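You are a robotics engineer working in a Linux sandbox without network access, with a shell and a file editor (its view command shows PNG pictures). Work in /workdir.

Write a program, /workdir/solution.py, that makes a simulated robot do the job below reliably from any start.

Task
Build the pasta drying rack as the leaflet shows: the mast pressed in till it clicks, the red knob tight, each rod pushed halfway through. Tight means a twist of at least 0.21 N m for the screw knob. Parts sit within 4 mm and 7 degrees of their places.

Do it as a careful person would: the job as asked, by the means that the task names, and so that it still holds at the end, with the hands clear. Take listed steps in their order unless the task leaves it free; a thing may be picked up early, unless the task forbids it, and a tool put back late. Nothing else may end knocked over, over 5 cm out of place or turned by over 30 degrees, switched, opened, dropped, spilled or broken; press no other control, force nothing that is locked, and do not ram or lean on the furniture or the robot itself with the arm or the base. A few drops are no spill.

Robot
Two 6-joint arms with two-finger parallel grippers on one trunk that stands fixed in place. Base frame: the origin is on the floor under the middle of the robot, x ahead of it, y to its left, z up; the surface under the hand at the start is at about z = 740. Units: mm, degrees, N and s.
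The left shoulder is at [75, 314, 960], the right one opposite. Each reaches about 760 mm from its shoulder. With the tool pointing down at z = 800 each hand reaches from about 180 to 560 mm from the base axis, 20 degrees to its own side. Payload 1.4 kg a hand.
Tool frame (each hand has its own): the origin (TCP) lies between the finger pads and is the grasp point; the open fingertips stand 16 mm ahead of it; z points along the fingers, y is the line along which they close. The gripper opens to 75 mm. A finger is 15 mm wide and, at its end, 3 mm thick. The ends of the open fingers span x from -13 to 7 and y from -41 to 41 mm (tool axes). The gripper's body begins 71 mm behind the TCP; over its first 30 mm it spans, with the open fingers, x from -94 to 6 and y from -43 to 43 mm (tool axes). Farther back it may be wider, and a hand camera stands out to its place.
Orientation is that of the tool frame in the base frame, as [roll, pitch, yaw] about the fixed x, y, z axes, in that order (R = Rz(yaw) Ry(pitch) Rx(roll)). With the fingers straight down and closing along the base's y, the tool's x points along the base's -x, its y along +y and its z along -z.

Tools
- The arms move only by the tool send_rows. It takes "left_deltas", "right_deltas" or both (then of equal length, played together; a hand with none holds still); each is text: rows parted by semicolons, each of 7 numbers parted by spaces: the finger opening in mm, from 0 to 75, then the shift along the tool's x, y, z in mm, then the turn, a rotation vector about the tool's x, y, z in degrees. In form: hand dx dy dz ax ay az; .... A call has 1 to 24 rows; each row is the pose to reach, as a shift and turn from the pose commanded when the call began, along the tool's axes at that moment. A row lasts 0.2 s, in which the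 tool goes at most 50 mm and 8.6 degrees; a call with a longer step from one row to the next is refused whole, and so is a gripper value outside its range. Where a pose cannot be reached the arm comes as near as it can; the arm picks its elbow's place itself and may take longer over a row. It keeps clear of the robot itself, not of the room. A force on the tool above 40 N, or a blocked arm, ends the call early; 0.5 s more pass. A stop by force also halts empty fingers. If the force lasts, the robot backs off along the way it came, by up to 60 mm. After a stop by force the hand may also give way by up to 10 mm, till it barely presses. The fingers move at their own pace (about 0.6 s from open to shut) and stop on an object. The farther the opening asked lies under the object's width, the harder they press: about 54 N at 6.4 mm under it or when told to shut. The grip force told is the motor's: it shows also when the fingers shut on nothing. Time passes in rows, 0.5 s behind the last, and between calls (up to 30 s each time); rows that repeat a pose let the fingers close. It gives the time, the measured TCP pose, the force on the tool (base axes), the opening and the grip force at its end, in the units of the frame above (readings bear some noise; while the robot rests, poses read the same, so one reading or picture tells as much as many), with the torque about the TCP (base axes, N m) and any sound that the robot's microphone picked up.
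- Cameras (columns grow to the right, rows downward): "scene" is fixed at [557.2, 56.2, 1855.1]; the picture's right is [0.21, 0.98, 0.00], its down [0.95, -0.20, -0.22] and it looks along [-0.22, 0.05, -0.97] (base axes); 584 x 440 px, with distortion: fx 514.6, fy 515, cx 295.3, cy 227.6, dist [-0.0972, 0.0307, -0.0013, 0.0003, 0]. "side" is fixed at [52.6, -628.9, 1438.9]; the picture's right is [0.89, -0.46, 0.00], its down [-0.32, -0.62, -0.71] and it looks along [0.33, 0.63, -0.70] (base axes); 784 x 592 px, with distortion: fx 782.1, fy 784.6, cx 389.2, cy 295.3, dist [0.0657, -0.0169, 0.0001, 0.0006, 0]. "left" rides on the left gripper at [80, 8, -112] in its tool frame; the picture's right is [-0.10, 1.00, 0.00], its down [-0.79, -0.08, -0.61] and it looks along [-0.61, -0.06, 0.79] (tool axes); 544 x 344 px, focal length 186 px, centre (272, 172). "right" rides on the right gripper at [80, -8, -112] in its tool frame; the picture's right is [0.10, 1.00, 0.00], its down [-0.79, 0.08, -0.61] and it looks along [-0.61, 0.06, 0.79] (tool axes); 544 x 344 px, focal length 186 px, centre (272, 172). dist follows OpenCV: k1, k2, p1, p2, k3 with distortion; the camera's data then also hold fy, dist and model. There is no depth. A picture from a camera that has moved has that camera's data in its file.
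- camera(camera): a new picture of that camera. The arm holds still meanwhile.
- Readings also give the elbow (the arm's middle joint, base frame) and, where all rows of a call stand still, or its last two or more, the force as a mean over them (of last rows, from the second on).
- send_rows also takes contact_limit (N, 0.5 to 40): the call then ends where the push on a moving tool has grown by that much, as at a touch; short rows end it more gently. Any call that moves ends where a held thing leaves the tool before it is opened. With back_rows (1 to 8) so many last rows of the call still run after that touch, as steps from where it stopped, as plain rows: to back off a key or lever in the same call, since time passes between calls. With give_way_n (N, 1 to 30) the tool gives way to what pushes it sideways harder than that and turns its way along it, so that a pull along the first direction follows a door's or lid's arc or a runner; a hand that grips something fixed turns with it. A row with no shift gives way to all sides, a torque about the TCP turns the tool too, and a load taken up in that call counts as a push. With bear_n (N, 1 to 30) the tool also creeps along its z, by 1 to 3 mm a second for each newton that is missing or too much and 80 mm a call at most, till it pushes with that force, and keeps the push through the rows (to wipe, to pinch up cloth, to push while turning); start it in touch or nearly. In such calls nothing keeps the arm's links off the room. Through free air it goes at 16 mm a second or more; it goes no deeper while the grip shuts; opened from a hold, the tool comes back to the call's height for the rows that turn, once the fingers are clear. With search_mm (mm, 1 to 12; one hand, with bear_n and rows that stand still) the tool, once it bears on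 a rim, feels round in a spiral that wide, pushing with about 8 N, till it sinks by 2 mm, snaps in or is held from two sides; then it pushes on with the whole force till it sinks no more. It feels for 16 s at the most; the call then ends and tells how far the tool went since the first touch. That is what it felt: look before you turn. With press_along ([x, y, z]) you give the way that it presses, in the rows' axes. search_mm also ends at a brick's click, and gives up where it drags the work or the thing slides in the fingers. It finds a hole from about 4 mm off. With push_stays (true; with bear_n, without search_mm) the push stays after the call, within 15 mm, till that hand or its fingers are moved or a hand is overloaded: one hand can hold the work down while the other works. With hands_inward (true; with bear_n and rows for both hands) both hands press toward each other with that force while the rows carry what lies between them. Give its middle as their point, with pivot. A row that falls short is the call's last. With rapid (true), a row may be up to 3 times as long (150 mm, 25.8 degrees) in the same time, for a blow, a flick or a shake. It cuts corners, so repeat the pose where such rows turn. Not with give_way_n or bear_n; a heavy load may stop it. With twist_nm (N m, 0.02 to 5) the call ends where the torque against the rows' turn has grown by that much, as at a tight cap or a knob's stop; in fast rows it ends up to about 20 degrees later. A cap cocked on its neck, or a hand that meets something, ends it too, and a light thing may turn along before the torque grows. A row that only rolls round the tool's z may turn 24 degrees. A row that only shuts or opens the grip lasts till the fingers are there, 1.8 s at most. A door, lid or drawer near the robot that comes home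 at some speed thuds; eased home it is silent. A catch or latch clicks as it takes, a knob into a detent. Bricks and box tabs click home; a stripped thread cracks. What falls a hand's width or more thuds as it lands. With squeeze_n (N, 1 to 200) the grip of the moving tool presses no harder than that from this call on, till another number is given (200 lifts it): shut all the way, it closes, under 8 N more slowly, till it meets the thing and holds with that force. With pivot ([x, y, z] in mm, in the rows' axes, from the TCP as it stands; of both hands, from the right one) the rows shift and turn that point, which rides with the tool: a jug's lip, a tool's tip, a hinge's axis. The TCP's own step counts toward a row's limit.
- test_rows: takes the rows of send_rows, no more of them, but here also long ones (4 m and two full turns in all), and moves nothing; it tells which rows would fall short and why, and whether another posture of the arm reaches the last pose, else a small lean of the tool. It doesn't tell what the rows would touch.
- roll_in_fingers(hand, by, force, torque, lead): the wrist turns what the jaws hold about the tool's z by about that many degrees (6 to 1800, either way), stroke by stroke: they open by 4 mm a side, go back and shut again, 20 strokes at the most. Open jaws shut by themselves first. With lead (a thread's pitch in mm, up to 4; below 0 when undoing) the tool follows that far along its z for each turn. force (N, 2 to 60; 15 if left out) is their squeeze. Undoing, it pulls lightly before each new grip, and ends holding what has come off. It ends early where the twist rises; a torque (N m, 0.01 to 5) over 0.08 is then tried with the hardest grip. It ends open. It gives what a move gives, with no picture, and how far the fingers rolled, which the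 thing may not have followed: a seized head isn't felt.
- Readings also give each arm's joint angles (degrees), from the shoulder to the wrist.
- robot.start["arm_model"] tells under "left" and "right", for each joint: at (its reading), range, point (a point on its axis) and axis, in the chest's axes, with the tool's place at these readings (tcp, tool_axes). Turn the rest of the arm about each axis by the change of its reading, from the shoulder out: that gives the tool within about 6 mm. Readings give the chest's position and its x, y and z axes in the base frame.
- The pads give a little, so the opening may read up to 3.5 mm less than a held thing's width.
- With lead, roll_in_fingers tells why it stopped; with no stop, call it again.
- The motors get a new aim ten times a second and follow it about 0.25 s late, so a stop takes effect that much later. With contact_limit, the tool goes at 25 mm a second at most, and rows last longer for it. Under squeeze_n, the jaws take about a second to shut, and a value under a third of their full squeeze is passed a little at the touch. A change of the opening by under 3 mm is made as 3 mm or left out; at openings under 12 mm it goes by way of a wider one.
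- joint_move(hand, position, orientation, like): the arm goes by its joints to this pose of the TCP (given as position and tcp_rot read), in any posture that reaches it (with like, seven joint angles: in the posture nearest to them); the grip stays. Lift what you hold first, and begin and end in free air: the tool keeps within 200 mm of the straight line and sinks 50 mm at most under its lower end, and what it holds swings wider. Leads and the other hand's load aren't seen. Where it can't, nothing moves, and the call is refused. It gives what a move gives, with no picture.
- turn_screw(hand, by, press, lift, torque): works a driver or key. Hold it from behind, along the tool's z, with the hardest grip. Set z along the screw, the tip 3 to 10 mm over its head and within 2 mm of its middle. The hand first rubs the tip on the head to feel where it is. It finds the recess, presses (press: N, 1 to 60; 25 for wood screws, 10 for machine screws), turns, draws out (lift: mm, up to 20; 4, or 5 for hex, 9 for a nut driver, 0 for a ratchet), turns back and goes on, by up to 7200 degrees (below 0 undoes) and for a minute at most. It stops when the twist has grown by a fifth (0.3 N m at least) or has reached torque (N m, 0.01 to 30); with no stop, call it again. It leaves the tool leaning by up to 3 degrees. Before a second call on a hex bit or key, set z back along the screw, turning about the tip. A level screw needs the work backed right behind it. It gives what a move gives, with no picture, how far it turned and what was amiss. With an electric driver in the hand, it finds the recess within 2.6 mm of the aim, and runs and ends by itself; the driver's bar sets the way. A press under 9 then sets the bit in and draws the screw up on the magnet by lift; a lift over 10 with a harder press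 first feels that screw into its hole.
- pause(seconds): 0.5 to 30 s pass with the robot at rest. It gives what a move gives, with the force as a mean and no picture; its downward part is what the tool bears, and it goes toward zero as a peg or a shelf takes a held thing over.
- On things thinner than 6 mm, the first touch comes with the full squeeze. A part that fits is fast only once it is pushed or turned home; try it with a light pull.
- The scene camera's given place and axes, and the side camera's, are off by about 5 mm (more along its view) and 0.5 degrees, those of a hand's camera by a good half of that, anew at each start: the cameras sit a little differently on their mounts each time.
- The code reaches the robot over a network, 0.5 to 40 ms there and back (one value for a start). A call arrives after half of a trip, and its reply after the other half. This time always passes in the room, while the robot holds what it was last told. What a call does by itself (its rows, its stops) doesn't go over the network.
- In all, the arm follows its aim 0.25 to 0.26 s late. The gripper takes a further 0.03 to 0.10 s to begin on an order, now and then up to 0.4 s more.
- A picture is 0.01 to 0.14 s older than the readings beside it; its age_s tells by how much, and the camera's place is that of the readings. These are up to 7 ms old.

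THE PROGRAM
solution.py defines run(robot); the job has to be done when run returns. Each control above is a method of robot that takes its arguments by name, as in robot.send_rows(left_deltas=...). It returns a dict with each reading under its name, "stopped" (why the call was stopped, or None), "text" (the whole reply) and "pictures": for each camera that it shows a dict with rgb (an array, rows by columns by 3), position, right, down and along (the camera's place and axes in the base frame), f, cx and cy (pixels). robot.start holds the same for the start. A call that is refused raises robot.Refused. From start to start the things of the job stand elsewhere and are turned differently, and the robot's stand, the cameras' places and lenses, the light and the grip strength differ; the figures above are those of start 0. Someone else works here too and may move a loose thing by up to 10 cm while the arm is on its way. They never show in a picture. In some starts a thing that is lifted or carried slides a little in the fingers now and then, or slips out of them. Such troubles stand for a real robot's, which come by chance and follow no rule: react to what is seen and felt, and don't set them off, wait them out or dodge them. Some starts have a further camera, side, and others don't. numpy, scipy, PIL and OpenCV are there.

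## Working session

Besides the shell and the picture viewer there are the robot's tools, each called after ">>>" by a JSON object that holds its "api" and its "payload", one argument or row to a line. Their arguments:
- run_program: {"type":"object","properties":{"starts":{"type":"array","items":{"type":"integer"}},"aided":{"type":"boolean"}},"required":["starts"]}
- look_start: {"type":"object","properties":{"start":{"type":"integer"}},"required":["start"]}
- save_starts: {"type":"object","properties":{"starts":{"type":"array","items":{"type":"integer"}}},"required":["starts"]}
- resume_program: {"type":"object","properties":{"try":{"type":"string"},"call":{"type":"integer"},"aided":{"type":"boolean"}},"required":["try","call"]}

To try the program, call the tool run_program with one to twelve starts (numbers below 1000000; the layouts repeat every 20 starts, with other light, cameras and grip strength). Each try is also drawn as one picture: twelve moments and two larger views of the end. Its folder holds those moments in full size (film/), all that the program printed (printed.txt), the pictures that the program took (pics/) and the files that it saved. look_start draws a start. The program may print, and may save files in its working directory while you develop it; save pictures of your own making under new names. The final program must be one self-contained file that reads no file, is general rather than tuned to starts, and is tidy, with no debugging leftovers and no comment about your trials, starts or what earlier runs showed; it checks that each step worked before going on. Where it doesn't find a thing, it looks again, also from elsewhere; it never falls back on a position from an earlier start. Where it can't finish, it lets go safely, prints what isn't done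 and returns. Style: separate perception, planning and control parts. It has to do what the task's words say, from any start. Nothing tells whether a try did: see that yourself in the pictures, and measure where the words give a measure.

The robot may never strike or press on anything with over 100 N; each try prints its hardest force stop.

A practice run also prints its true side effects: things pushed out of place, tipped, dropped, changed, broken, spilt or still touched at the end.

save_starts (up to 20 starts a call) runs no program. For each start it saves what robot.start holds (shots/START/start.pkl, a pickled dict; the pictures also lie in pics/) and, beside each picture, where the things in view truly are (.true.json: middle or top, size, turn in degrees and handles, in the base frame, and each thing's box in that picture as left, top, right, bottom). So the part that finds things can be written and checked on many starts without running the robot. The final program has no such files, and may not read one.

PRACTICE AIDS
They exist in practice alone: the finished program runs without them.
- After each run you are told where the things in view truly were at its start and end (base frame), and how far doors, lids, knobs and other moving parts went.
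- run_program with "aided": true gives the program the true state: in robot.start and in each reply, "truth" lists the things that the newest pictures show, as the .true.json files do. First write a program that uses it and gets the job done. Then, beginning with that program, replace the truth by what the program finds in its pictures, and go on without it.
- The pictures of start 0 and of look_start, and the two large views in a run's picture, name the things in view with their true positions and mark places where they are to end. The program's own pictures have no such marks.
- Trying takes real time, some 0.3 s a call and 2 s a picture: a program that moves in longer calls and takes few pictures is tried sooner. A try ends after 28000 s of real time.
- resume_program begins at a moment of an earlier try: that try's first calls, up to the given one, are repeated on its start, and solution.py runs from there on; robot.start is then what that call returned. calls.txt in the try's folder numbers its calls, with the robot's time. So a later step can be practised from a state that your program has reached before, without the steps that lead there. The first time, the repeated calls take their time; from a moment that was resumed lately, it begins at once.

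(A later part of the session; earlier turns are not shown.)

```bash
cd /workdir; grep -v "STATE\|trials" runs/035_start78/log.txt | awk '$1>=778 && $1<=860' | sed "s/\['attempt'.*//" | cut -c1-150 | head -70
```

```text
 778 1139.0   pic 0776_right sup 0.81/403 space:0.50/6 short:0.38/13 long :0.77/44 rod:0.40/55
 778 1139.0   pic 0777_left sup 0.94/600 mediu:0.77/64
 778 1139.0   pic 0778_scene sup 0.97/751 
 778 1139.0 released rod 0.42 [1.39 -1.69 0.00 -1.25 -0.87 -0.00] [0.40 55.00 0.89 54.00 0.98 94.00]
 778 1139.0 DONE push rod 2 through the medium block
 778 1139.0 take rod right -20.26 [-7.03 0.00 12.02] [0.26 0.00 -0.97]
 780 1145.7   pic 0780_right sup 1.00/162 
 785 1151.0 at grip [-0.09 -0.00 -0.45 -0.50 0.16 0.15]
 786 1152.1 grip width 8.70 10.00
 788 1153.9   pic 0788_right sup 0.99/92 
 788 1153.9 in hand [-1.17 -0.14 -0.78 -0.03 0.12 -0.19] [1.00 12.00]
 788 1153.9 approach rod right -12.50 stop 0.00 [250.36 42.13 1034.49] [0.20 0.94 -0.26]
 790 1161.5 doubts [0.46 0.61 1.65]
 794 1166.1   pic 0792_right sup 0.99/80 
 794 1166.1   pic 0793_left sup 0.92/373 colla:0.76/17 mediu:0.76/29 knob:0.71/31
 794 1166.1   pic 0794_scene sup 0.97/803 
 794 1166.1 in hand [-0.30 0.42 0.68 0.05 -0.43 0.45] [0.92 12.00 0.97 30.00 0.99 99.00]
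 794 1166.1   align True 25.20 [-0.70 2.04 -0.00 0.09 -0.54 -0.06] [0.34 0.18]
 801 1171.2   pic 0799_right sup 1.00/92 
 801 1171.2   pic 0800_left sup 0.92/381 mediu:0.72/29 knob:0.77/31
 801 1171.2   pic 0801_scene sup 0.97/803 
 801 1171.2 in hand [0.36 -0.08 -0.59 0.00 0.27 -0.03] [1.00 12.00 0.89 38.00 0.98 100.00]
 801 1171.2   align True 5.41 [0.98 0.44 -0.00 0.05 0.32 0.14] [0.31 0.18]
 803 1174.6   push 0.0 N left 145.95 [0.70 -1.54 -0.00 -0.13 0.20 -0.37] [-0.65 0.26 -1.04 -1.32 -0.81 -0.45]
 804 1176.2   push 0.0 N left 140.16 [0.95 -0.04 -0.00 -0.11 0.35 -0.07] [-0.62 0.42 -0.99 -1.25 -0.60 -0.57]
 805 1177.9   push 0.0 N left 126.44 [5.44 0.12 -0.00 -0.14 1.54 -0.04] [-0.85 0.81 -1.08 -1.63 0.22 -0.54]
 806 1179.7   push 0.0 N left 123.44 [18.72 -0.20 -0.00 -0.39 4.17 0.04] [-1.58 0.50 -1.40 -1.09 2.10 -0.44]
 807 1181.5   push 1.5 N left 117.54 [16.84 0.40 -0.00 -0.15 3.63 0.15] [-1.75 0.34 -1.13 -1.37 4.49 0.20]
 808 1183.2   push 2.2 N left 107.75 [11.45 2.99 -0.00 -0.44 2.62 0.41] [-1.62 0.64 -1.24 -1.29 4.78 -0.55]
 809 1185.0   push 2.2 N left 96.00 [10.23 4.99 -0.00 -0.49 2.20 0.48] [-1.61 0.49 -0.88 -1.41 4.24 -0.57]
 810 1186.7   push 2.2 N left 83.93 [9.42 7.28 -0.00 -0.54 2.30 1.03] [-1.27 0.72 -1.00 -1.01 3.72 -0.79]
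 811 1188.5   push 2.2 N left 71.87 [8.85 7.98 -0.00 -0.48 2.02 1.47] [-1.52 0.73 -1.31 -0.20 3.73 -1.30]
 812 1190.2   push 2.2 N left 60.55 [9.92 8.56 -0.00 -0.16 2.49 1.55] [-1.27 0.92 -0.94 0.82 3.93 -1.55]
 813 1192.0   push 2.2 N left 49.57 [9.41 9.07 -0.00 0.21 2.27 1.59] [-1.58 1.21 -0.68 0.31 4.64 -2.05]
 814 1193.8   push 2.2 N left 41.50 [11.88 11.00 -0.00 0.25 2.62 2.12] [-2.04 1.37 -0.95 -0.74 4.70 -2.68]
 815 1195.5   push 2.2 N left 35.71 [16.46 9.44 -0.00 1.06 3.62 2.34] [-1.94 1.23 -0.55 0.57 5.69 -3.42]
 820 1198.6   rack pushed? [-323.40 -258.70 -324.76 -292.76]
 820 1198.6   pic 0818_right sup 0.52/107 foot:0.48/54 rod:0.00/22
 820 1198.6   pic 0819_left sup 0.18/421 colla:0.00/11 space:0.06/16 short:0.20/25 mediu:0.14/36 space:0.13/46 long :0.09/66 knob:0.06/31 rod:0.34/64 
 820 1198.6   pic 0820_scene sup 0.49/778 colla:0.38/34 foot:0.62/58 short:0.00/18 mediu:0.35/49 space:0.00/8 long :0.31/67 mast:0.71/7 knob:0.00/33 r
 820 1198.6 poor 1 strays []
 820 1198.6   rack pushed? [-184.23 -111.64 -137.54]
 820 1198.6   pic 0818_right sup 0.52/107 foot:0.48/54 rod:0.00/22
 820 1198.6   pic 0820_scene sup 0.49/780 colla:0.35/34 foot:0.62/58 short:0.00/18 mediu:0.37/49 space:0.00/8 long :0.31/67 mast:0.71/7 knob:0.00/33 r
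 820 1198.6 in hand [0.75 0.33 4.38 -0.02 -9.09 0.05] [0.91 11.00 0.87 83.00]
 823 1198.6   rack pushed? [-261.76 -251.96 -93.32 -252.77]
 823 1198.6   pic 0821_right sup 0.18/95 foot:0.18/57 mast:0.00/18 rod:0.00/9 rod:0.64/11
 823 1198.6   pic 0822_left sup 0.33/520 space:0.12/25 short:0.39/46 mediu:0.29/49 space:0.24/46 long :0.16/70 mast:0.00/7 knob:0.26/23 rod:0.46/70 ro
 823 1198.6   pic 0823_scene sup 0.71/805 colla:0.33/33 foot:0.48/60 mediu:0.43/49 long :0.26/73 mast:0.50/6 knob:0.47/32 rod:0.63/84 rod:0.73/71 rod:
 823 1198.6 poor 2 strays []
 823 1198.6   rack pushed? [-92.13 -100.96]
 823 1198.6   pic 0823_scene sup 0.50/778 colla:0.35/34 foot:0.60/58 short:0.00/14 mediu:0.39/49 space:0.00/8 long :0.36/67 mast:0.71/7 knob:0.00/33 r
 823 1198.6 in hand [0.65 0.01 0.13 -0.00 -0.09 -0.00] [0.87 85.00]
 825 1207.7 SETBACK at 'push rod 1 through the long block': the rack has been moved  
 831 1219.5   pic 0831_scene sup 1.00/124 
 831 1219.5 found the rack [372.62 -0.26 755.00] 0.96
 831 1219.5 approach rod right -4.05 stop 0.00 [253.49 42.62 1036.59] [0.06 0.86 -0.51]
 833 1227.2 doubts [0.46 0.56 1.87]
 837 1231.4   pic 0835_right sup 0.96/127 rod:0.58/12
 837 1231.4   pic 0836_left sup 0.94/358 mediu:0.78/27
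 837 1231.4   pic 0837_scene sup 0.97/804 
 837 1231.4 in hand [0.22 -0.81 -0.35 -0.20 -0.40 -0.79] [0.58 12.00 0.90 30.00 1.00 96.00]
 837 1231.4   align True 25.57 [1.07 1.62 -0.00 -0.79 0.09 -0.11] [0.34 0.22]
 842 1234.7   pic 0840_right sup 0.97/150 rod:0.58/12
 842 1234.7   pic 0841_left sup 0.94/377 
 842 1234.7   pic 0842_scene sup 0.97/802 
 842 1234.7 in hand [0.25 -0.06 -0.60 0.02 0.15 -0.08] [0.58 12.00 0.92 39.00 1.00 95.00]
 842 1234.7   align True 3.24 [0.40 -0.14 -0.00 -0.57 0.04 -0.36] [0.31 0.22]
 843 1237.0   push 0.0 N left 144.71 [-0.01 0.45 -0.00 -0.25 -0.08 -0.09] [-0.52 0.36 -1.10 -1.08 -0.80 -0.53]
 844 1238.4   push 0.0 N left 138.06 [-0.18 0.74 -0.00 -0.28 -0.01 -0.06] [-0.40 0.42 -1.06 -0.93 -0.64 -0.43]
```

```bash
cd /workdir; grep -v "STATE\|trials" runs/035_start78/log.txt | awk '$1>=922 && $1<=1015' | sed "s/\['attempt'.*//" | cut -c1-150 | head -60
```

```text
 922 1330.3 LANDED [(array([439.00, -216.00, 745.00]), -95, 90)]
 922 1330.3 SETBACK at 'push rod 2 through the long block': test drop  
 928 1339.9   pic 0928_scene sup 0.95/692 
 928 1339.9 found rod [445.09 -211.55 745.00] False
 928 1339.9   pic 0928_scene sup 1.00/109 
 928 1339.9 take rod right -5.90 [-13.40 0.00 188.73] [0.48 -0.03 -0.87]
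 931 1346.1   pic 0931_right sup 0.99/177 
 935 1350.8 at grip [-0.20 0.67 0.35 0.02 -0.13 0.17]
 936 1352.0 grip width 8.40 10.00
 937 1353.7 !! stopped in row 6 (right hand): the held thing left the tool; the commanded pose is now the measured one
 939 1355.2 SETBACK at 'push rod 2 through the long block': stopped in row 6 (right hand): the held thing left the tool; the commanded pose is now the
 944 1362.2   pic 0944_scene sup 0.95/694 
 944 1362.2 found rod [444.53 -208.42 745.00] False
 944 1362.2   pic 0944_scene sup 1.00/110 
 944 1362.2 take rod right -6.19 [-13.58 0.00 188.29] [0.37 -0.03 -0.93]
 947 1368.5   pic 0947_right sup 1.00/180 
 951 1373.1 at grip [-0.55 0.31 0.03 -0.59 0.18 0.14]
 952 1374.2 grip width 8.40 10.00
 954 1376.0   pic 0954_right sup 1.00/104 
 954 1376.0 in hand [-0.18 0.77 0.12 -0.00 0.13 -0.36] [1.00 35.00]
 954 1376.0 approach rod right -0.80 stop 0.00 [316.59 -65.69 1042.45] [0.36 0.66 -0.67]
 955 1378.5 !! stopped in row 7 (right hand): the held thing left the tool; the commanded pose is now the measured one
 957 1380.0 SETBACK at 'push rod 2 through the long block': stopped in row 7 (right hand): the held thing left the tool; the commanded pose is now the
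 962 1386.8   pic 0962_scene sup 0.95/694 
 962 1386.8 found rod [481.48 -245.72 745.00] False
 962 1386.8   pic 0962_scene sup 1.00/110 
 962 1386.8 take rod right -5.72 [-13.05 -0.00 190.26] [0.56 -0.11 -0.82]
 965 1393.1   pic 0965_right sup 1.00/125 
 968 1397.1 at grip [-0.54 0.60 0.06 -0.24 0.27 0.38]
 969 1398.3 grip width 8.40 10.00
 971 1400.0   pic 0971_right sup 1.00/58 
 971 1400.0 in hand [-5.21 -1.16 -3.68 0.26 -0.94 -0.01] [1.00 37.00]
 971 1400.0 approach rod right -0.32 stop 0.00 [313.64 -61.61 1042.63] [0.55 0.43 -0.72]
 973 1407.7 doubts [0.50 0.57 1.08]
 977 1413.6   pic 0975_right sup 0.91/482 short:0.71/41 rod:0.65/62
 977 1413.6   pic 0976_left sup 0.96/424 short:0.74/23 rod:0.50/6
 977 1413.6   pic 0977_scene sup 0.94/762 mast:0.50/6
 977 1413.6 in hand [1.34 0.04 6.32 -0.15 0.66 0.27] [0.81 37.00 1.00 65.00 1.00 74.00]
 977 1413.6   align True 22.84 [6.00 -1.12 0.00 0.24 -0.82 -0.34] [0.29 0.32]
 983 1417.8   pic 0981_right sup 0.88/538 short:0.70/50 mediu:0.57/14 rod:0.60/65
 983 1417.8   pic 0982_left sup 0.97/431 short:0.70/23 rod:0.67/6
 983 1417.8   pic 0983_scene sup 0.93/760 mast:0.50/6
 983 1417.8 in hand [0.30 0.63 0.42 -0.17 0.15 -0.06] [0.81 37.00 1.00 69.00 0.96 73.00]
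 983 1417.8   align True 3.98 [0.11 -1.12 0.00 -1.08 0.10 0.90] [0.27 0.30]
 987 1422.7   push 0.0 N left 146.26 [2.90 -0.15 0.00 -0.22 -0.56 0.32] [-0.33 0.07 -0.91 -1.15 -0.43 -0.50]
 988 1424.2   push 0.0 N left 141.84 [3.77 1.35 0.00 0.04 -0.87 0.17] [-0.46 0.24 0.55 -1.38 -0.03 -0.71]
 989 1425.6   push 0.0 N left 139.59 [1.43 0.49 0.00 -0.12 -0.36 0.25] [-0.84 0.27 0.06 -1.38 0.78 -0.77]
 990 1427.6   push 0.0 N left 122.78 [3.27 0.68 0.00 -0.20 -0.74 0.38] [-0.80 0.29 -0.67 -1.56 -0.35 -0.65]
 991 1429.3   push 0.0 N left 120.26 [18.75 1.55 0.00 -0.99 -4.17 0.99] [-1.36 0.59 -1.06 -3.46 2.01 -0.42]
 992 1431.3   push 1.5 N left 115.73 [17.29 1.14 0.00 -1.08 -3.83 1.02] [-1.34 0.61 -1.14 -4.21 4.68 -0.06]
 993 1433.0   push 2.2 N left 106.71 [12.13 0.73 0.00 -0.82 -2.72 0.68] [-1.24 0.67 -1.20 -4.12 4.76 -0.15]
 994 1434.8   push 2.2 N left 93.99 [6.45 -0.11 0.00 -0.60 -1.49 0.40] [-1.37 0.76 -1.19 -3.64 3.69 -0.44]
 995 1436.6   push 2.2 N left 82.06 [6.59 -2.36 0.00 -0.39 -1.87 -0.55] [-1.10 0.87 -1.02 -3.65 2.94 -0.88]
 996 1438.3   push 2.2 N left 70.20 [3.34 -4.49 0.00 -0.23 -1.54 -1.31] [-1.18 1.21 -0.91 -3.61 4.09 -1.42]
 997 1440.1   push 2.2 N left 56.07 [-3.02 -6.57 0.00 -0.10 -0.67 -1.95] [-1.07 1.52 -0.69 -3.38 3.90 -1.74]
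 998 1441.8   push 2.2 N left 43.81 [-5.19 -9.35 0.00 -0.00 -0.66 -2.88] [-1.21 2.01 -0.68 -3.43 2.82 -2.45]
 999 1443.6   push 2.2 N left 29.04 [-12.45 -11.77 0.00 0.12 0.26 -3.20] [-1.22 2.12 -0.05 -3.51 3.52 -2.74]
1000 1445.5   push 2.2 N left 13.82 [-18.72 -13.30 0.00 0.45 0.77 -4.09] [-0.98 2.61 0.21 -3.61 2.37 -3.41]
1001 1447.3   push 2.2 N left 9.15 [-22.00 -13.93 0.00 0.39 1.53 -4.19] [-0.74 2.44 1.71 -2.84 3.31 -3.23]
1004 1447.3   rack pushed? [-554.42 -527.55 -534.92 -441.63]
```

```bash
cd /workdir; ls; wc -l src/*.py; diff -r src tmp/src_034 && echo same
```

```text
build.py
crop.py
dev.py
harness.py
mont.py
pics
py
runs
shots
solution.py
src
start0
sub.py
tmp
   177 src/a_geometry.py
   161 src/b_parts.py
   193 src/c_arm.py
   431 src/d_vision.py
   181 src/e_finder.py
   168 src/f_room.py
   511 src/g_grasps.py
   249 src/h_control.py
   237 src/i_bench.py
   350 src/j_skills.py
   366 src/k_mating.py
   129 src/l_job.py
  3153 total
same
```

```bash
cd /workdir; cat src/k_mating.py
```

```text
# =====================================================================================
# Control: putting parts together
# =====================================================================================

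SEATED_SIGMA = np.array([0.3, 0.3, 0.5, 0.4, 0.4, 1.0])
FOOT_DRAG, FOOT_SPREAD = 7.0, 75.0
PITCH, FRESH_START = 1.25, 135
LEAST_TWIST, AIMED_TWIST, IDLE_TWIST = 0.21, 0.42, 0.05
PECKS = 1.6 * np.array([(0, 0), (0, 0), (0, 1), (0, -1), (0, 0), (1, 0), (-1, 0), (0, 2), (0, -2)])


class Fitter(Worker):
    """The skills that join parts."""

    def __init__(self, robot):
        super().__init__(robot)
        self.eyes, self.wound = [], 0.0

    def approach(self, arm, socket):
        """Takes the held part to the start of its way home, and has the other hand watch. Gives that way."""
        if not self.bench.rack:
            raise Setback("the rack has been moved")
        plan = self.delivery(arm, socket)
        if not plan:
            raise Setback(f"the {arm.held.kind} sits badly in the fingers")
        joint = Joint(arm.held, socket, plan)
        self.bench.jolt(0.7, 0.5)
        note('approach', arm.held.kind, arm.side, plan.score, 'stop', joint.stop, joint.tool(0)[:3, 3], joint.tool(0)[:3, 2])  # dev
        self.go(arm, arm.hand.angles_for(joint.tool(joint.length)), sweep=[joint.tool(joint.stop), joint.tool(joint.depth)])
        self.eyes = self.watch(arm, joint)
        return joint

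    def look(self, arm):
        """Measures the held part and the rack. Tells whether the pictures showed the part."""
        for _ in range(2):
            found = self.inspect(arm, *self.eyes)
            if self.bench.rack and sees(found, *self.bench.rack):
                return sees(found, arm.held)
            self.bench.jolt(2, 2)
        for foot in self.bench.loose("foot"):
            self.bench.lose(foot)
        raise Setback("the rack has been moved")

    def align(self, arm, joint):
        """Brings the part's nose to just before its hole, by looking and trimming in turn."""
        tolerances = np.array([0.5, 0.5, 1.5, 1, 1, 8 if joint.part.kind in ROUND else 1])
        for looks in range(5):
            seen = self.look(arm)
            note('  align', seen, joint.left - joint.depth, joint.miss, np.sqrt(np.diag(self.bench.doubt(joint))[:2]))  # dev
            near = joint.left < joint.depth + 7
            if near and seen and (np.abs(joint.miss) < tolerances * (1 + looks / 4)).all():
                return
            expected = near and seen and (np.abs(joint.miss) < 3 * tolerances).all()
            if not near:
                lefts = np.linspace(min(joint.left, joint.length) - 4, joint.depth + 5, 4)
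                arm.follow(arm.hand.angles_for(np.array([joint.tool(left) for left in lefts])), 0.35)
                if joint.left > joint.depth + 16:
                    raise Setback(f"the {joint.part.kind} is held up on its way")
            if arm.trim(joint.tool(joint.depth + 3.5), joint.tip, tolerances * (1 + looks / 6), joint.pose(0), 5) and expected:
                return

    def push_on(self, arm, joint, step, force, rest=1):
        """Aims a step farther along the way, with a push. Gives how far the part went."""
        before, push = joint.left, arm.pushing(joint.way * force, joint.tip)
        arm.line(joint.tool(max(before - step, joint.stop - 1.5)), 0.2, push=push, free=False, rest=rest)
        note('  push %.1f N' % force, 'left', joint.left, joint.miss, arm.lag)  # dev
        return before - joint.left

    def advance(self, arm, joint, strongest, till=0.0, stride=25):
        """Moves the part along its way, to the stop if nothing else is said. Tells whether it got there."""
        force, till = 0.0, max(till, joint.stop)
        while joint.left > till + 1.5:
            step = min(7 if joint.left > joint.depth - 4 else stride, joint.left - till + 1.5)
            share = self.push_on(arm, joint, step, force) / step
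            if (share < 0.3 and force >= strongest) or (joint.sideways and np.linalg.norm(joint.miss[3:5]) > 4.5):
                return False
            force = min(strongest, force + 1.5 * (share < 0.35) + 0.75 * (0.35 <= share < 0.65 and step > 12))
        return True

    def ease_back(self, arm, joint, left):
        arm.slacken()
        arm.line(joint.tool(left), 0.2, free=False)
        self.bench.jolt(0.7, 0.5)

    def enter(self, arm, joint):
        """Sets the held part's nose into its hole: by light pecks where the pictures show the hole, then round about."""
        axes = np.eye(2)
        for number, peck in enumerate(PECKS):
            if number and not peck.any():
                self.eyes = self.watch(arm, joint, elsewhere=True) if number > 1 else self.eyes
                axes = np.linalg.eigh(self.bench.doubt(joint)[:2, :2])[1]
            joint.aside = axes @ peck
            self.align(arm, joint)
            inside = self.advance(arm, joint, 1.5 if joint.sideways else 3, joint.depth - 9)
            joint.aside = np.zeros(2)
            inside &= np.linalg.norm(joint.miss[:2]) < 6
            if not inside and not joint.sideways:
                self.look(arm)
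                inside = joint.left < joint.depth - 2.5 and np.abs(joint.miss[:2]).max() < 1.6
            if inside:
                return
            note('  stuck at', joint.left - joint.depth, joint.miss)  # dev
            self.ease_back(arm, joint, joint.depth + 4)
        raise Setback(f"the {joint.part.kind} doesn't go in")

    @contextlib.contextmanager
    def backing_out(self, arm, joint):
        """After a setback, takes the part back out the way it came, if it is still held."""
        try:
            yield
        except Setback:
            if arm.held and not arm.dropped:
                arm.slacken()
                lefts = np.linspace(min(joint.left, joint.length - 1), joint.length, 12)[1:]
                arm.follow(arm.hand.angles_for(np.array([joint.tool(left) for left in lefts])), 0.2, free=False)
                self.bench.jolt(2, 2)
            raise

    def mount(self, kind, socket, drive):
        """Fetches a part, sets it into its hole and has it driven home and let go. Gives its joint."""
        arm = self.fetch(kind, socket)
        joint = self.approach(arm, socket)
        with self.backing_out(arm, joint):
            self.enter(arm, joint)
            drive(arm, joint)
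        return joint

    def release(self, arm, joint, sigma=SEATED_SIGMA, left=0.0):
        """Lets go of the part, which is taken to have so much of its way left, and makes sure that it hasn't fallen off."""
        part, bench = joint.part, self.bench
        self.let_go(arm, joint.base)
        self.estimator.restart(part, joint.pose(left), sigma, joint.base)
        with contextlib.suppress(Setback):
            self.withdraw(arm)
        found = bench.observe(arm.side, *self.eyes)
        note('released', part.kind, joint.left, joint.miss, np.array([one.support(part) for one in found]).ravel())  # dev
        if not sees(found, part):
            bench.lose(part)
            self.look_round(thorough=False)
            if part in bench.lies:
                raise Setback(f"the {part.kind} has fallen off")
            bench.astray.discard(part)
            self.estimator.restart(part, joint.pose(left), sigma, joint.base)

    def press(self, arm, joint):
        """Presses the mast in, harder and harder till it clicks, and lets go."""
        self.rig.heard = ""
        for force in (8, 14, 18, 22, 26, 30, 34):
            with contextlib.suppress(Setback):
                self.push_on(arm, joint, 1, force, rest=3)
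            if re.search("snap|click", self.rig.heard):
                return self.release(arm, joint, (0.2, 0.2, 0.5, 0.15, 0.15, 0.5))
            arm.check_hold()
        raise Setback("the mast doesn't click")

    def lower(self, arm, joint):
        """Takes a part down the mast as far as the hand has room, and lets go."""
        with contextlib.suppress(Slipped):
            if not self.advance(arm, joint, 4.5) and joint.left > joint.stop + 4:
                raise Setback(f"the {joint.part.kind} sticks on the mast")
        self.release(arm, joint)

    def start_thread(self, arm, joint):
        """Lets the held knob down to where its thread begins, gives it a first turn and lets go."""
        self.advance(arm, joint, 3)
        axis, tool, before = joint.pose(joint.left), joint.tool(joint.left), arm.hand.pose
        tools = np.array([axis @ rot_z(angle) @ inverse(axis) @ tool for angle in np.linspace(0, -FIRST_STROKE, 9)[1:]])
        angles = arm.hand.angles_for(tools)
        arm.follow(angles[np.minimum.accumulate(arm.hand.leeway(angles)) > 1], 0.6, arm.pushing(-2 * EZ, joint.tip), free=False)
        self.wound = difference(before, arm.hand.pose)[5]
        self.look(arm)
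        self.release(arm, joint, (0.3, 0.3, 1, 0.5, 0.5, 0), joint.left)

    def centre(self, arm, joint):
        """Pushes a rod on till the pictures show it halfway through, and lets go. Where it binds, it is eased back a little."""
        for _ in range(4):
            if self.advance(arm, joint, 2.25, 10, 20):
                break
            self.ease_back(arm, joint, min(joint.left + 6, joint.depth - 6))
            self.look(arm)
        else:
            raise Setback("the rod sticks in its hole")
        for looks in range(5):
            self.bench.jolt(0.7, 0.5)
            self.look(arm)
            note('  rod at', joint.left, joint.miss)  # dev
            if abs(joint.left) < 1.3 + looks / 5:
                break
            arm.line(joint.tool(0), 0.2, push=arm.pushing(joint.way * np.sign(joint.left) * looks / 3, joint.tip), free=False)
        self.release(arm, joint, (0.4, 0.4, 2, 0.8, 0.8, 0), joint.left)

    def recentre(self, joint):
        """Takes hold of a rod that is off its middle, and sets it right."""
        rod, plan = joint.part, best_regrip(self.bench.rooms(), joint)
        if not plan:
            raise Unplannable("the hands have no room at the rod")
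        note('regrip', plan.side, plan.score, (rod.pose @ plan.grip)[:3, 2:].T)  # dev
        arm = self.rig.arms[plan.side]
        self.go(arm, arm.hand.angles_for(rod.pose @ plan.grip @ shift(0, 0, -HOVER)), open_width(plan.width), [rod.pose @ plan.grip])
        self.bench.observe(arm.side)
        arm.line(rod.pose @ plan.grip, 0.35)
        self.close_on(arm, rod, plan)
        self.hold(arm, rod)
        self.eyes = ["scene"]
        try:
            self.centre(arm, joint)
        finally:
            if arm.held:
                self.let_go(arm, joint.base)

    def slide(self, foot, plan, goal):
        """Takes the standing mast and slides the rack till the foot is at the goal."""
        arm, bench = self.rig.arms[plan.side], self.bench
        self.go(arm, arm.hand.angles_for(foot.pose @ plan.grip @ shift(0, 0, -HOVER)), open_width(plan.width),
                [foot.pose @ plan.grip, goal @ plan.grip])
        if not self.confirm(arm, foot):
            raise Setback("the rack has been moved")
        arm.line(foot.pose @ plan.grip)
        self.close_on(arm, foot, plan)
        grip, drag = inverse(foot.pose) @ arm.hand.pose, FOOT_DRAG
        for _ in range(16):
            miss = difference(goal, foot.pose)
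            flow = np.r_[miss[:2], np.radians(miss[5]) * FOOT_SPREAD]
            length, before = np.linalg.norm(flow), foot.pose
            note('  slide', miss, drag)  # dev
            if length < 7:
                break
            flow *= drag / length
            push = arm.pushing((*flow[:2], 0), inverse(grip)[:3, 3], EZ * flow[2] * FOOT_SPREAD / 1000)
            target = blend(foot.pose, goal, min(1, 45 / length))
            arm.line(target @ grip, 0.2, push=push, free=False)
            bench.lay(foot, bench.lies[foot], arm.hand.pose @ inverse(grip))
            short = difference(target, foot.pose)
            drag = np.clip(drag + 0.25 * np.r_[short[:2], np.radians(short[5]) * FOOT_SPREAD] @ flow / drag, 0, 16)
        arm.slacken()
        bench.lay(foot, bench.lies[foot], arm.hand.pose @ inverse(grip))
        arm.set_opening(open_width(plan.width))
        self.withdraw(arm)
        self.confirm(arm, foot)


class Winder:
    """Screws the knob down and up, stroke by stroke. The fitter keeps count of the degrees since the thread's start."""

    def __init__(self, fitter, foot, knob):
        self.fitter, self.bench, self.foot, self.knob, self.strokes = fitter, fitter.bench, foot, knob, 0
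        self.stroke = best_stroke(self.bench.rooms(), knob)
        if not self.stroke:
            raise Setback("the knob is out of reach")
        note('stroke', self.stroke.side, self.stroke.score, self.stroke.tilt, self.stroke.azimuths[[0, -1]])  # dev
        self.arm = fitter.rig.arms[self.stroke.side]

    @property
    def gap(self):
        return self.knob.offset[2, 3] - SEATS[-1]

    def reach(self):
        """Sets the open fingers round the knob."""
        arm, middle = self.arm, len(self.stroke.azimuths) // 2
        self.fitter.park(self.fitter.rig.other(arm))
        self.fitter.go(arm, arm.hand.angles_for(self.stroke.tools(self.knob)[middle] @ shift(0, 0, -30)), open_width(32))
        self.bench.observe(arm.side)
        arm.line(self.stroke.tools(self.knob)[middle])

    def let_go(self):
        self.arm.slacken()
        self.arm.set_opening(open_width(32))

    def look(self):
        """Measures the gap under the knob, and how far the rack has turned along."""
        self.let_go()
        before = self.foot.pose
        self.bench.unsettle(self.foot, 1, 1.5)
        self.bench.observe(self.arm.side)
        self.fitter.wound += difference(self.foot.pose, before)[5]
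        note('  gap', self.gap, 'wound', self.fitter.wound, spy(self))  # dev

    @contextlib.contextmanager
    def gripping(self, azimuths):
        """Takes the open fingers round to the first azimuth and shuts them. Gives the postures for the others, and counts the turn."""
        arm, knob, stroke = self.arm, self.knob, self.stroke
        self.strokes += 1
        if self.strokes % 3 == 0:
            self.look()
        arm.slacken()
        arm.opening = open_width(32)
        now = azimuths[0] + wrapped(heading(arm.hand.pose[:3, 2]) - azimuths[0])
        arm.follow(arm.hand.angles_for(stroke.tools(knob, np.linspace(now, azimuths[0], 14)[1:])), 1.1)
        tools = stroke.tools(knob, azimuths)
        arm.trim(tools[0], (0, 0, 8), (2, 2, 1.5, 3, 3, 3), tries=2)
        arm.set_opening(0)
        if not 27 < arm.hand.opening < 35:
            arm.set_opening(MAX_OPENING)
            raise Setback("the fingers missed the knob")
        before = arm.hand.pose
        try:
            yield arm.hand.angles_for(tools[1:])
        finally:
            turned = difference(before, arm.hand.pose)[5]
            self.fitter.wound += turned
            knob.offset = shift(0, 0, -PITCH * turned / 360) @ knob.offset
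            self.fitter.estimator.loosen(knob, (0, 0, 0.25, 0, 0, 0))

    def turn_briskly(self, azimuths):
        """One stroke in one go. Tells whether it went through without much of a twist."""
        with contextlib.suppress(Stopped), self.gripping(azimuths) as postures:
            self.arm.follow(postures, 1.1, free=False, twist_nm=0.3)
            return True
        self.look()
        return False

    def turn_slowly(self, way, span):
        """One stroke in steps, where the arm feels the twist best, up to the twist aimed at; way -1 undoes. Gives the twists."""
        azimuths, twists = self.stroke.azimuths, [0.0]
        middle = np.clip(bearing(self.arm.side, self.knob.middle), azimuths[-1] + 20, azimuths[0] - 20)
        with self.gripping(azimuths[np.abs(azimuths - middle) < span / 2 + 2][::way]) as postures:
            for angles in postures:
                self.arm.follow([angles], 0.4, free=False, rest=2)
                twists.append(way * self.fitter.rig.readings[self.arm.side + "_torque"][2] - IDLE_TWIST)
                if np.mean(twists[-2:]) > AIMED_TWIST:
                    break
        note('  twists', way, np.array(twists))  # dev
        return twists

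    def screw_down(self):
        """Turns the knob till the twist aimed at is felt, or till an ample twist rises no more."""
        free, ample = True, 0
        for _ in range(70):
            if self.gap > 0.45 and (free or self.gap > 1.2):
                free = self.turn_briskly(self.stroke.azimuths)
                continue
            twist = np.mean(self.turn_slowly(1, 56)[-2:])
            ample += twist > 1.4 * LEAST_TWIST
            if twist > AIMED_TWIST or ample > 1:
                return
        raise Setback("the knob doesn't come to its seat")

    def unscrew(self):
        """Undoes the knob past the start of its thread, so that it will take hold an eighth of a turn from where it did."""
        for _ in range(70):
            steps = round((self.fitter.wound + FRESH_START) / 4)
            if steps < 2:
                break
            self.turn_briskly(self.stroke.azimuths[::-1][:steps + 1])
        note('  unscrewed', self.fitter.wound, spy(self))  # dev
        self.fitter.wound = 0.0

    def tighten(self):
        """Draws the knob tight and tries it backwards; if it has only met a stop and comes loose, it is screwed on afresh.

        Gives the twist that it held against.
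        """
        self.reach()
        for failures in range(6):
            if failures and failures % 2 == 0:
                self.unscrew()
            self.screw_down()
            held = max(self.turn_slowly(-1, 8))
            if held > LEAST_TWIST:
                break
        self.screw_down()
        self.let_go()
        self.fitter.withdraw(self.arm)
        return held
```

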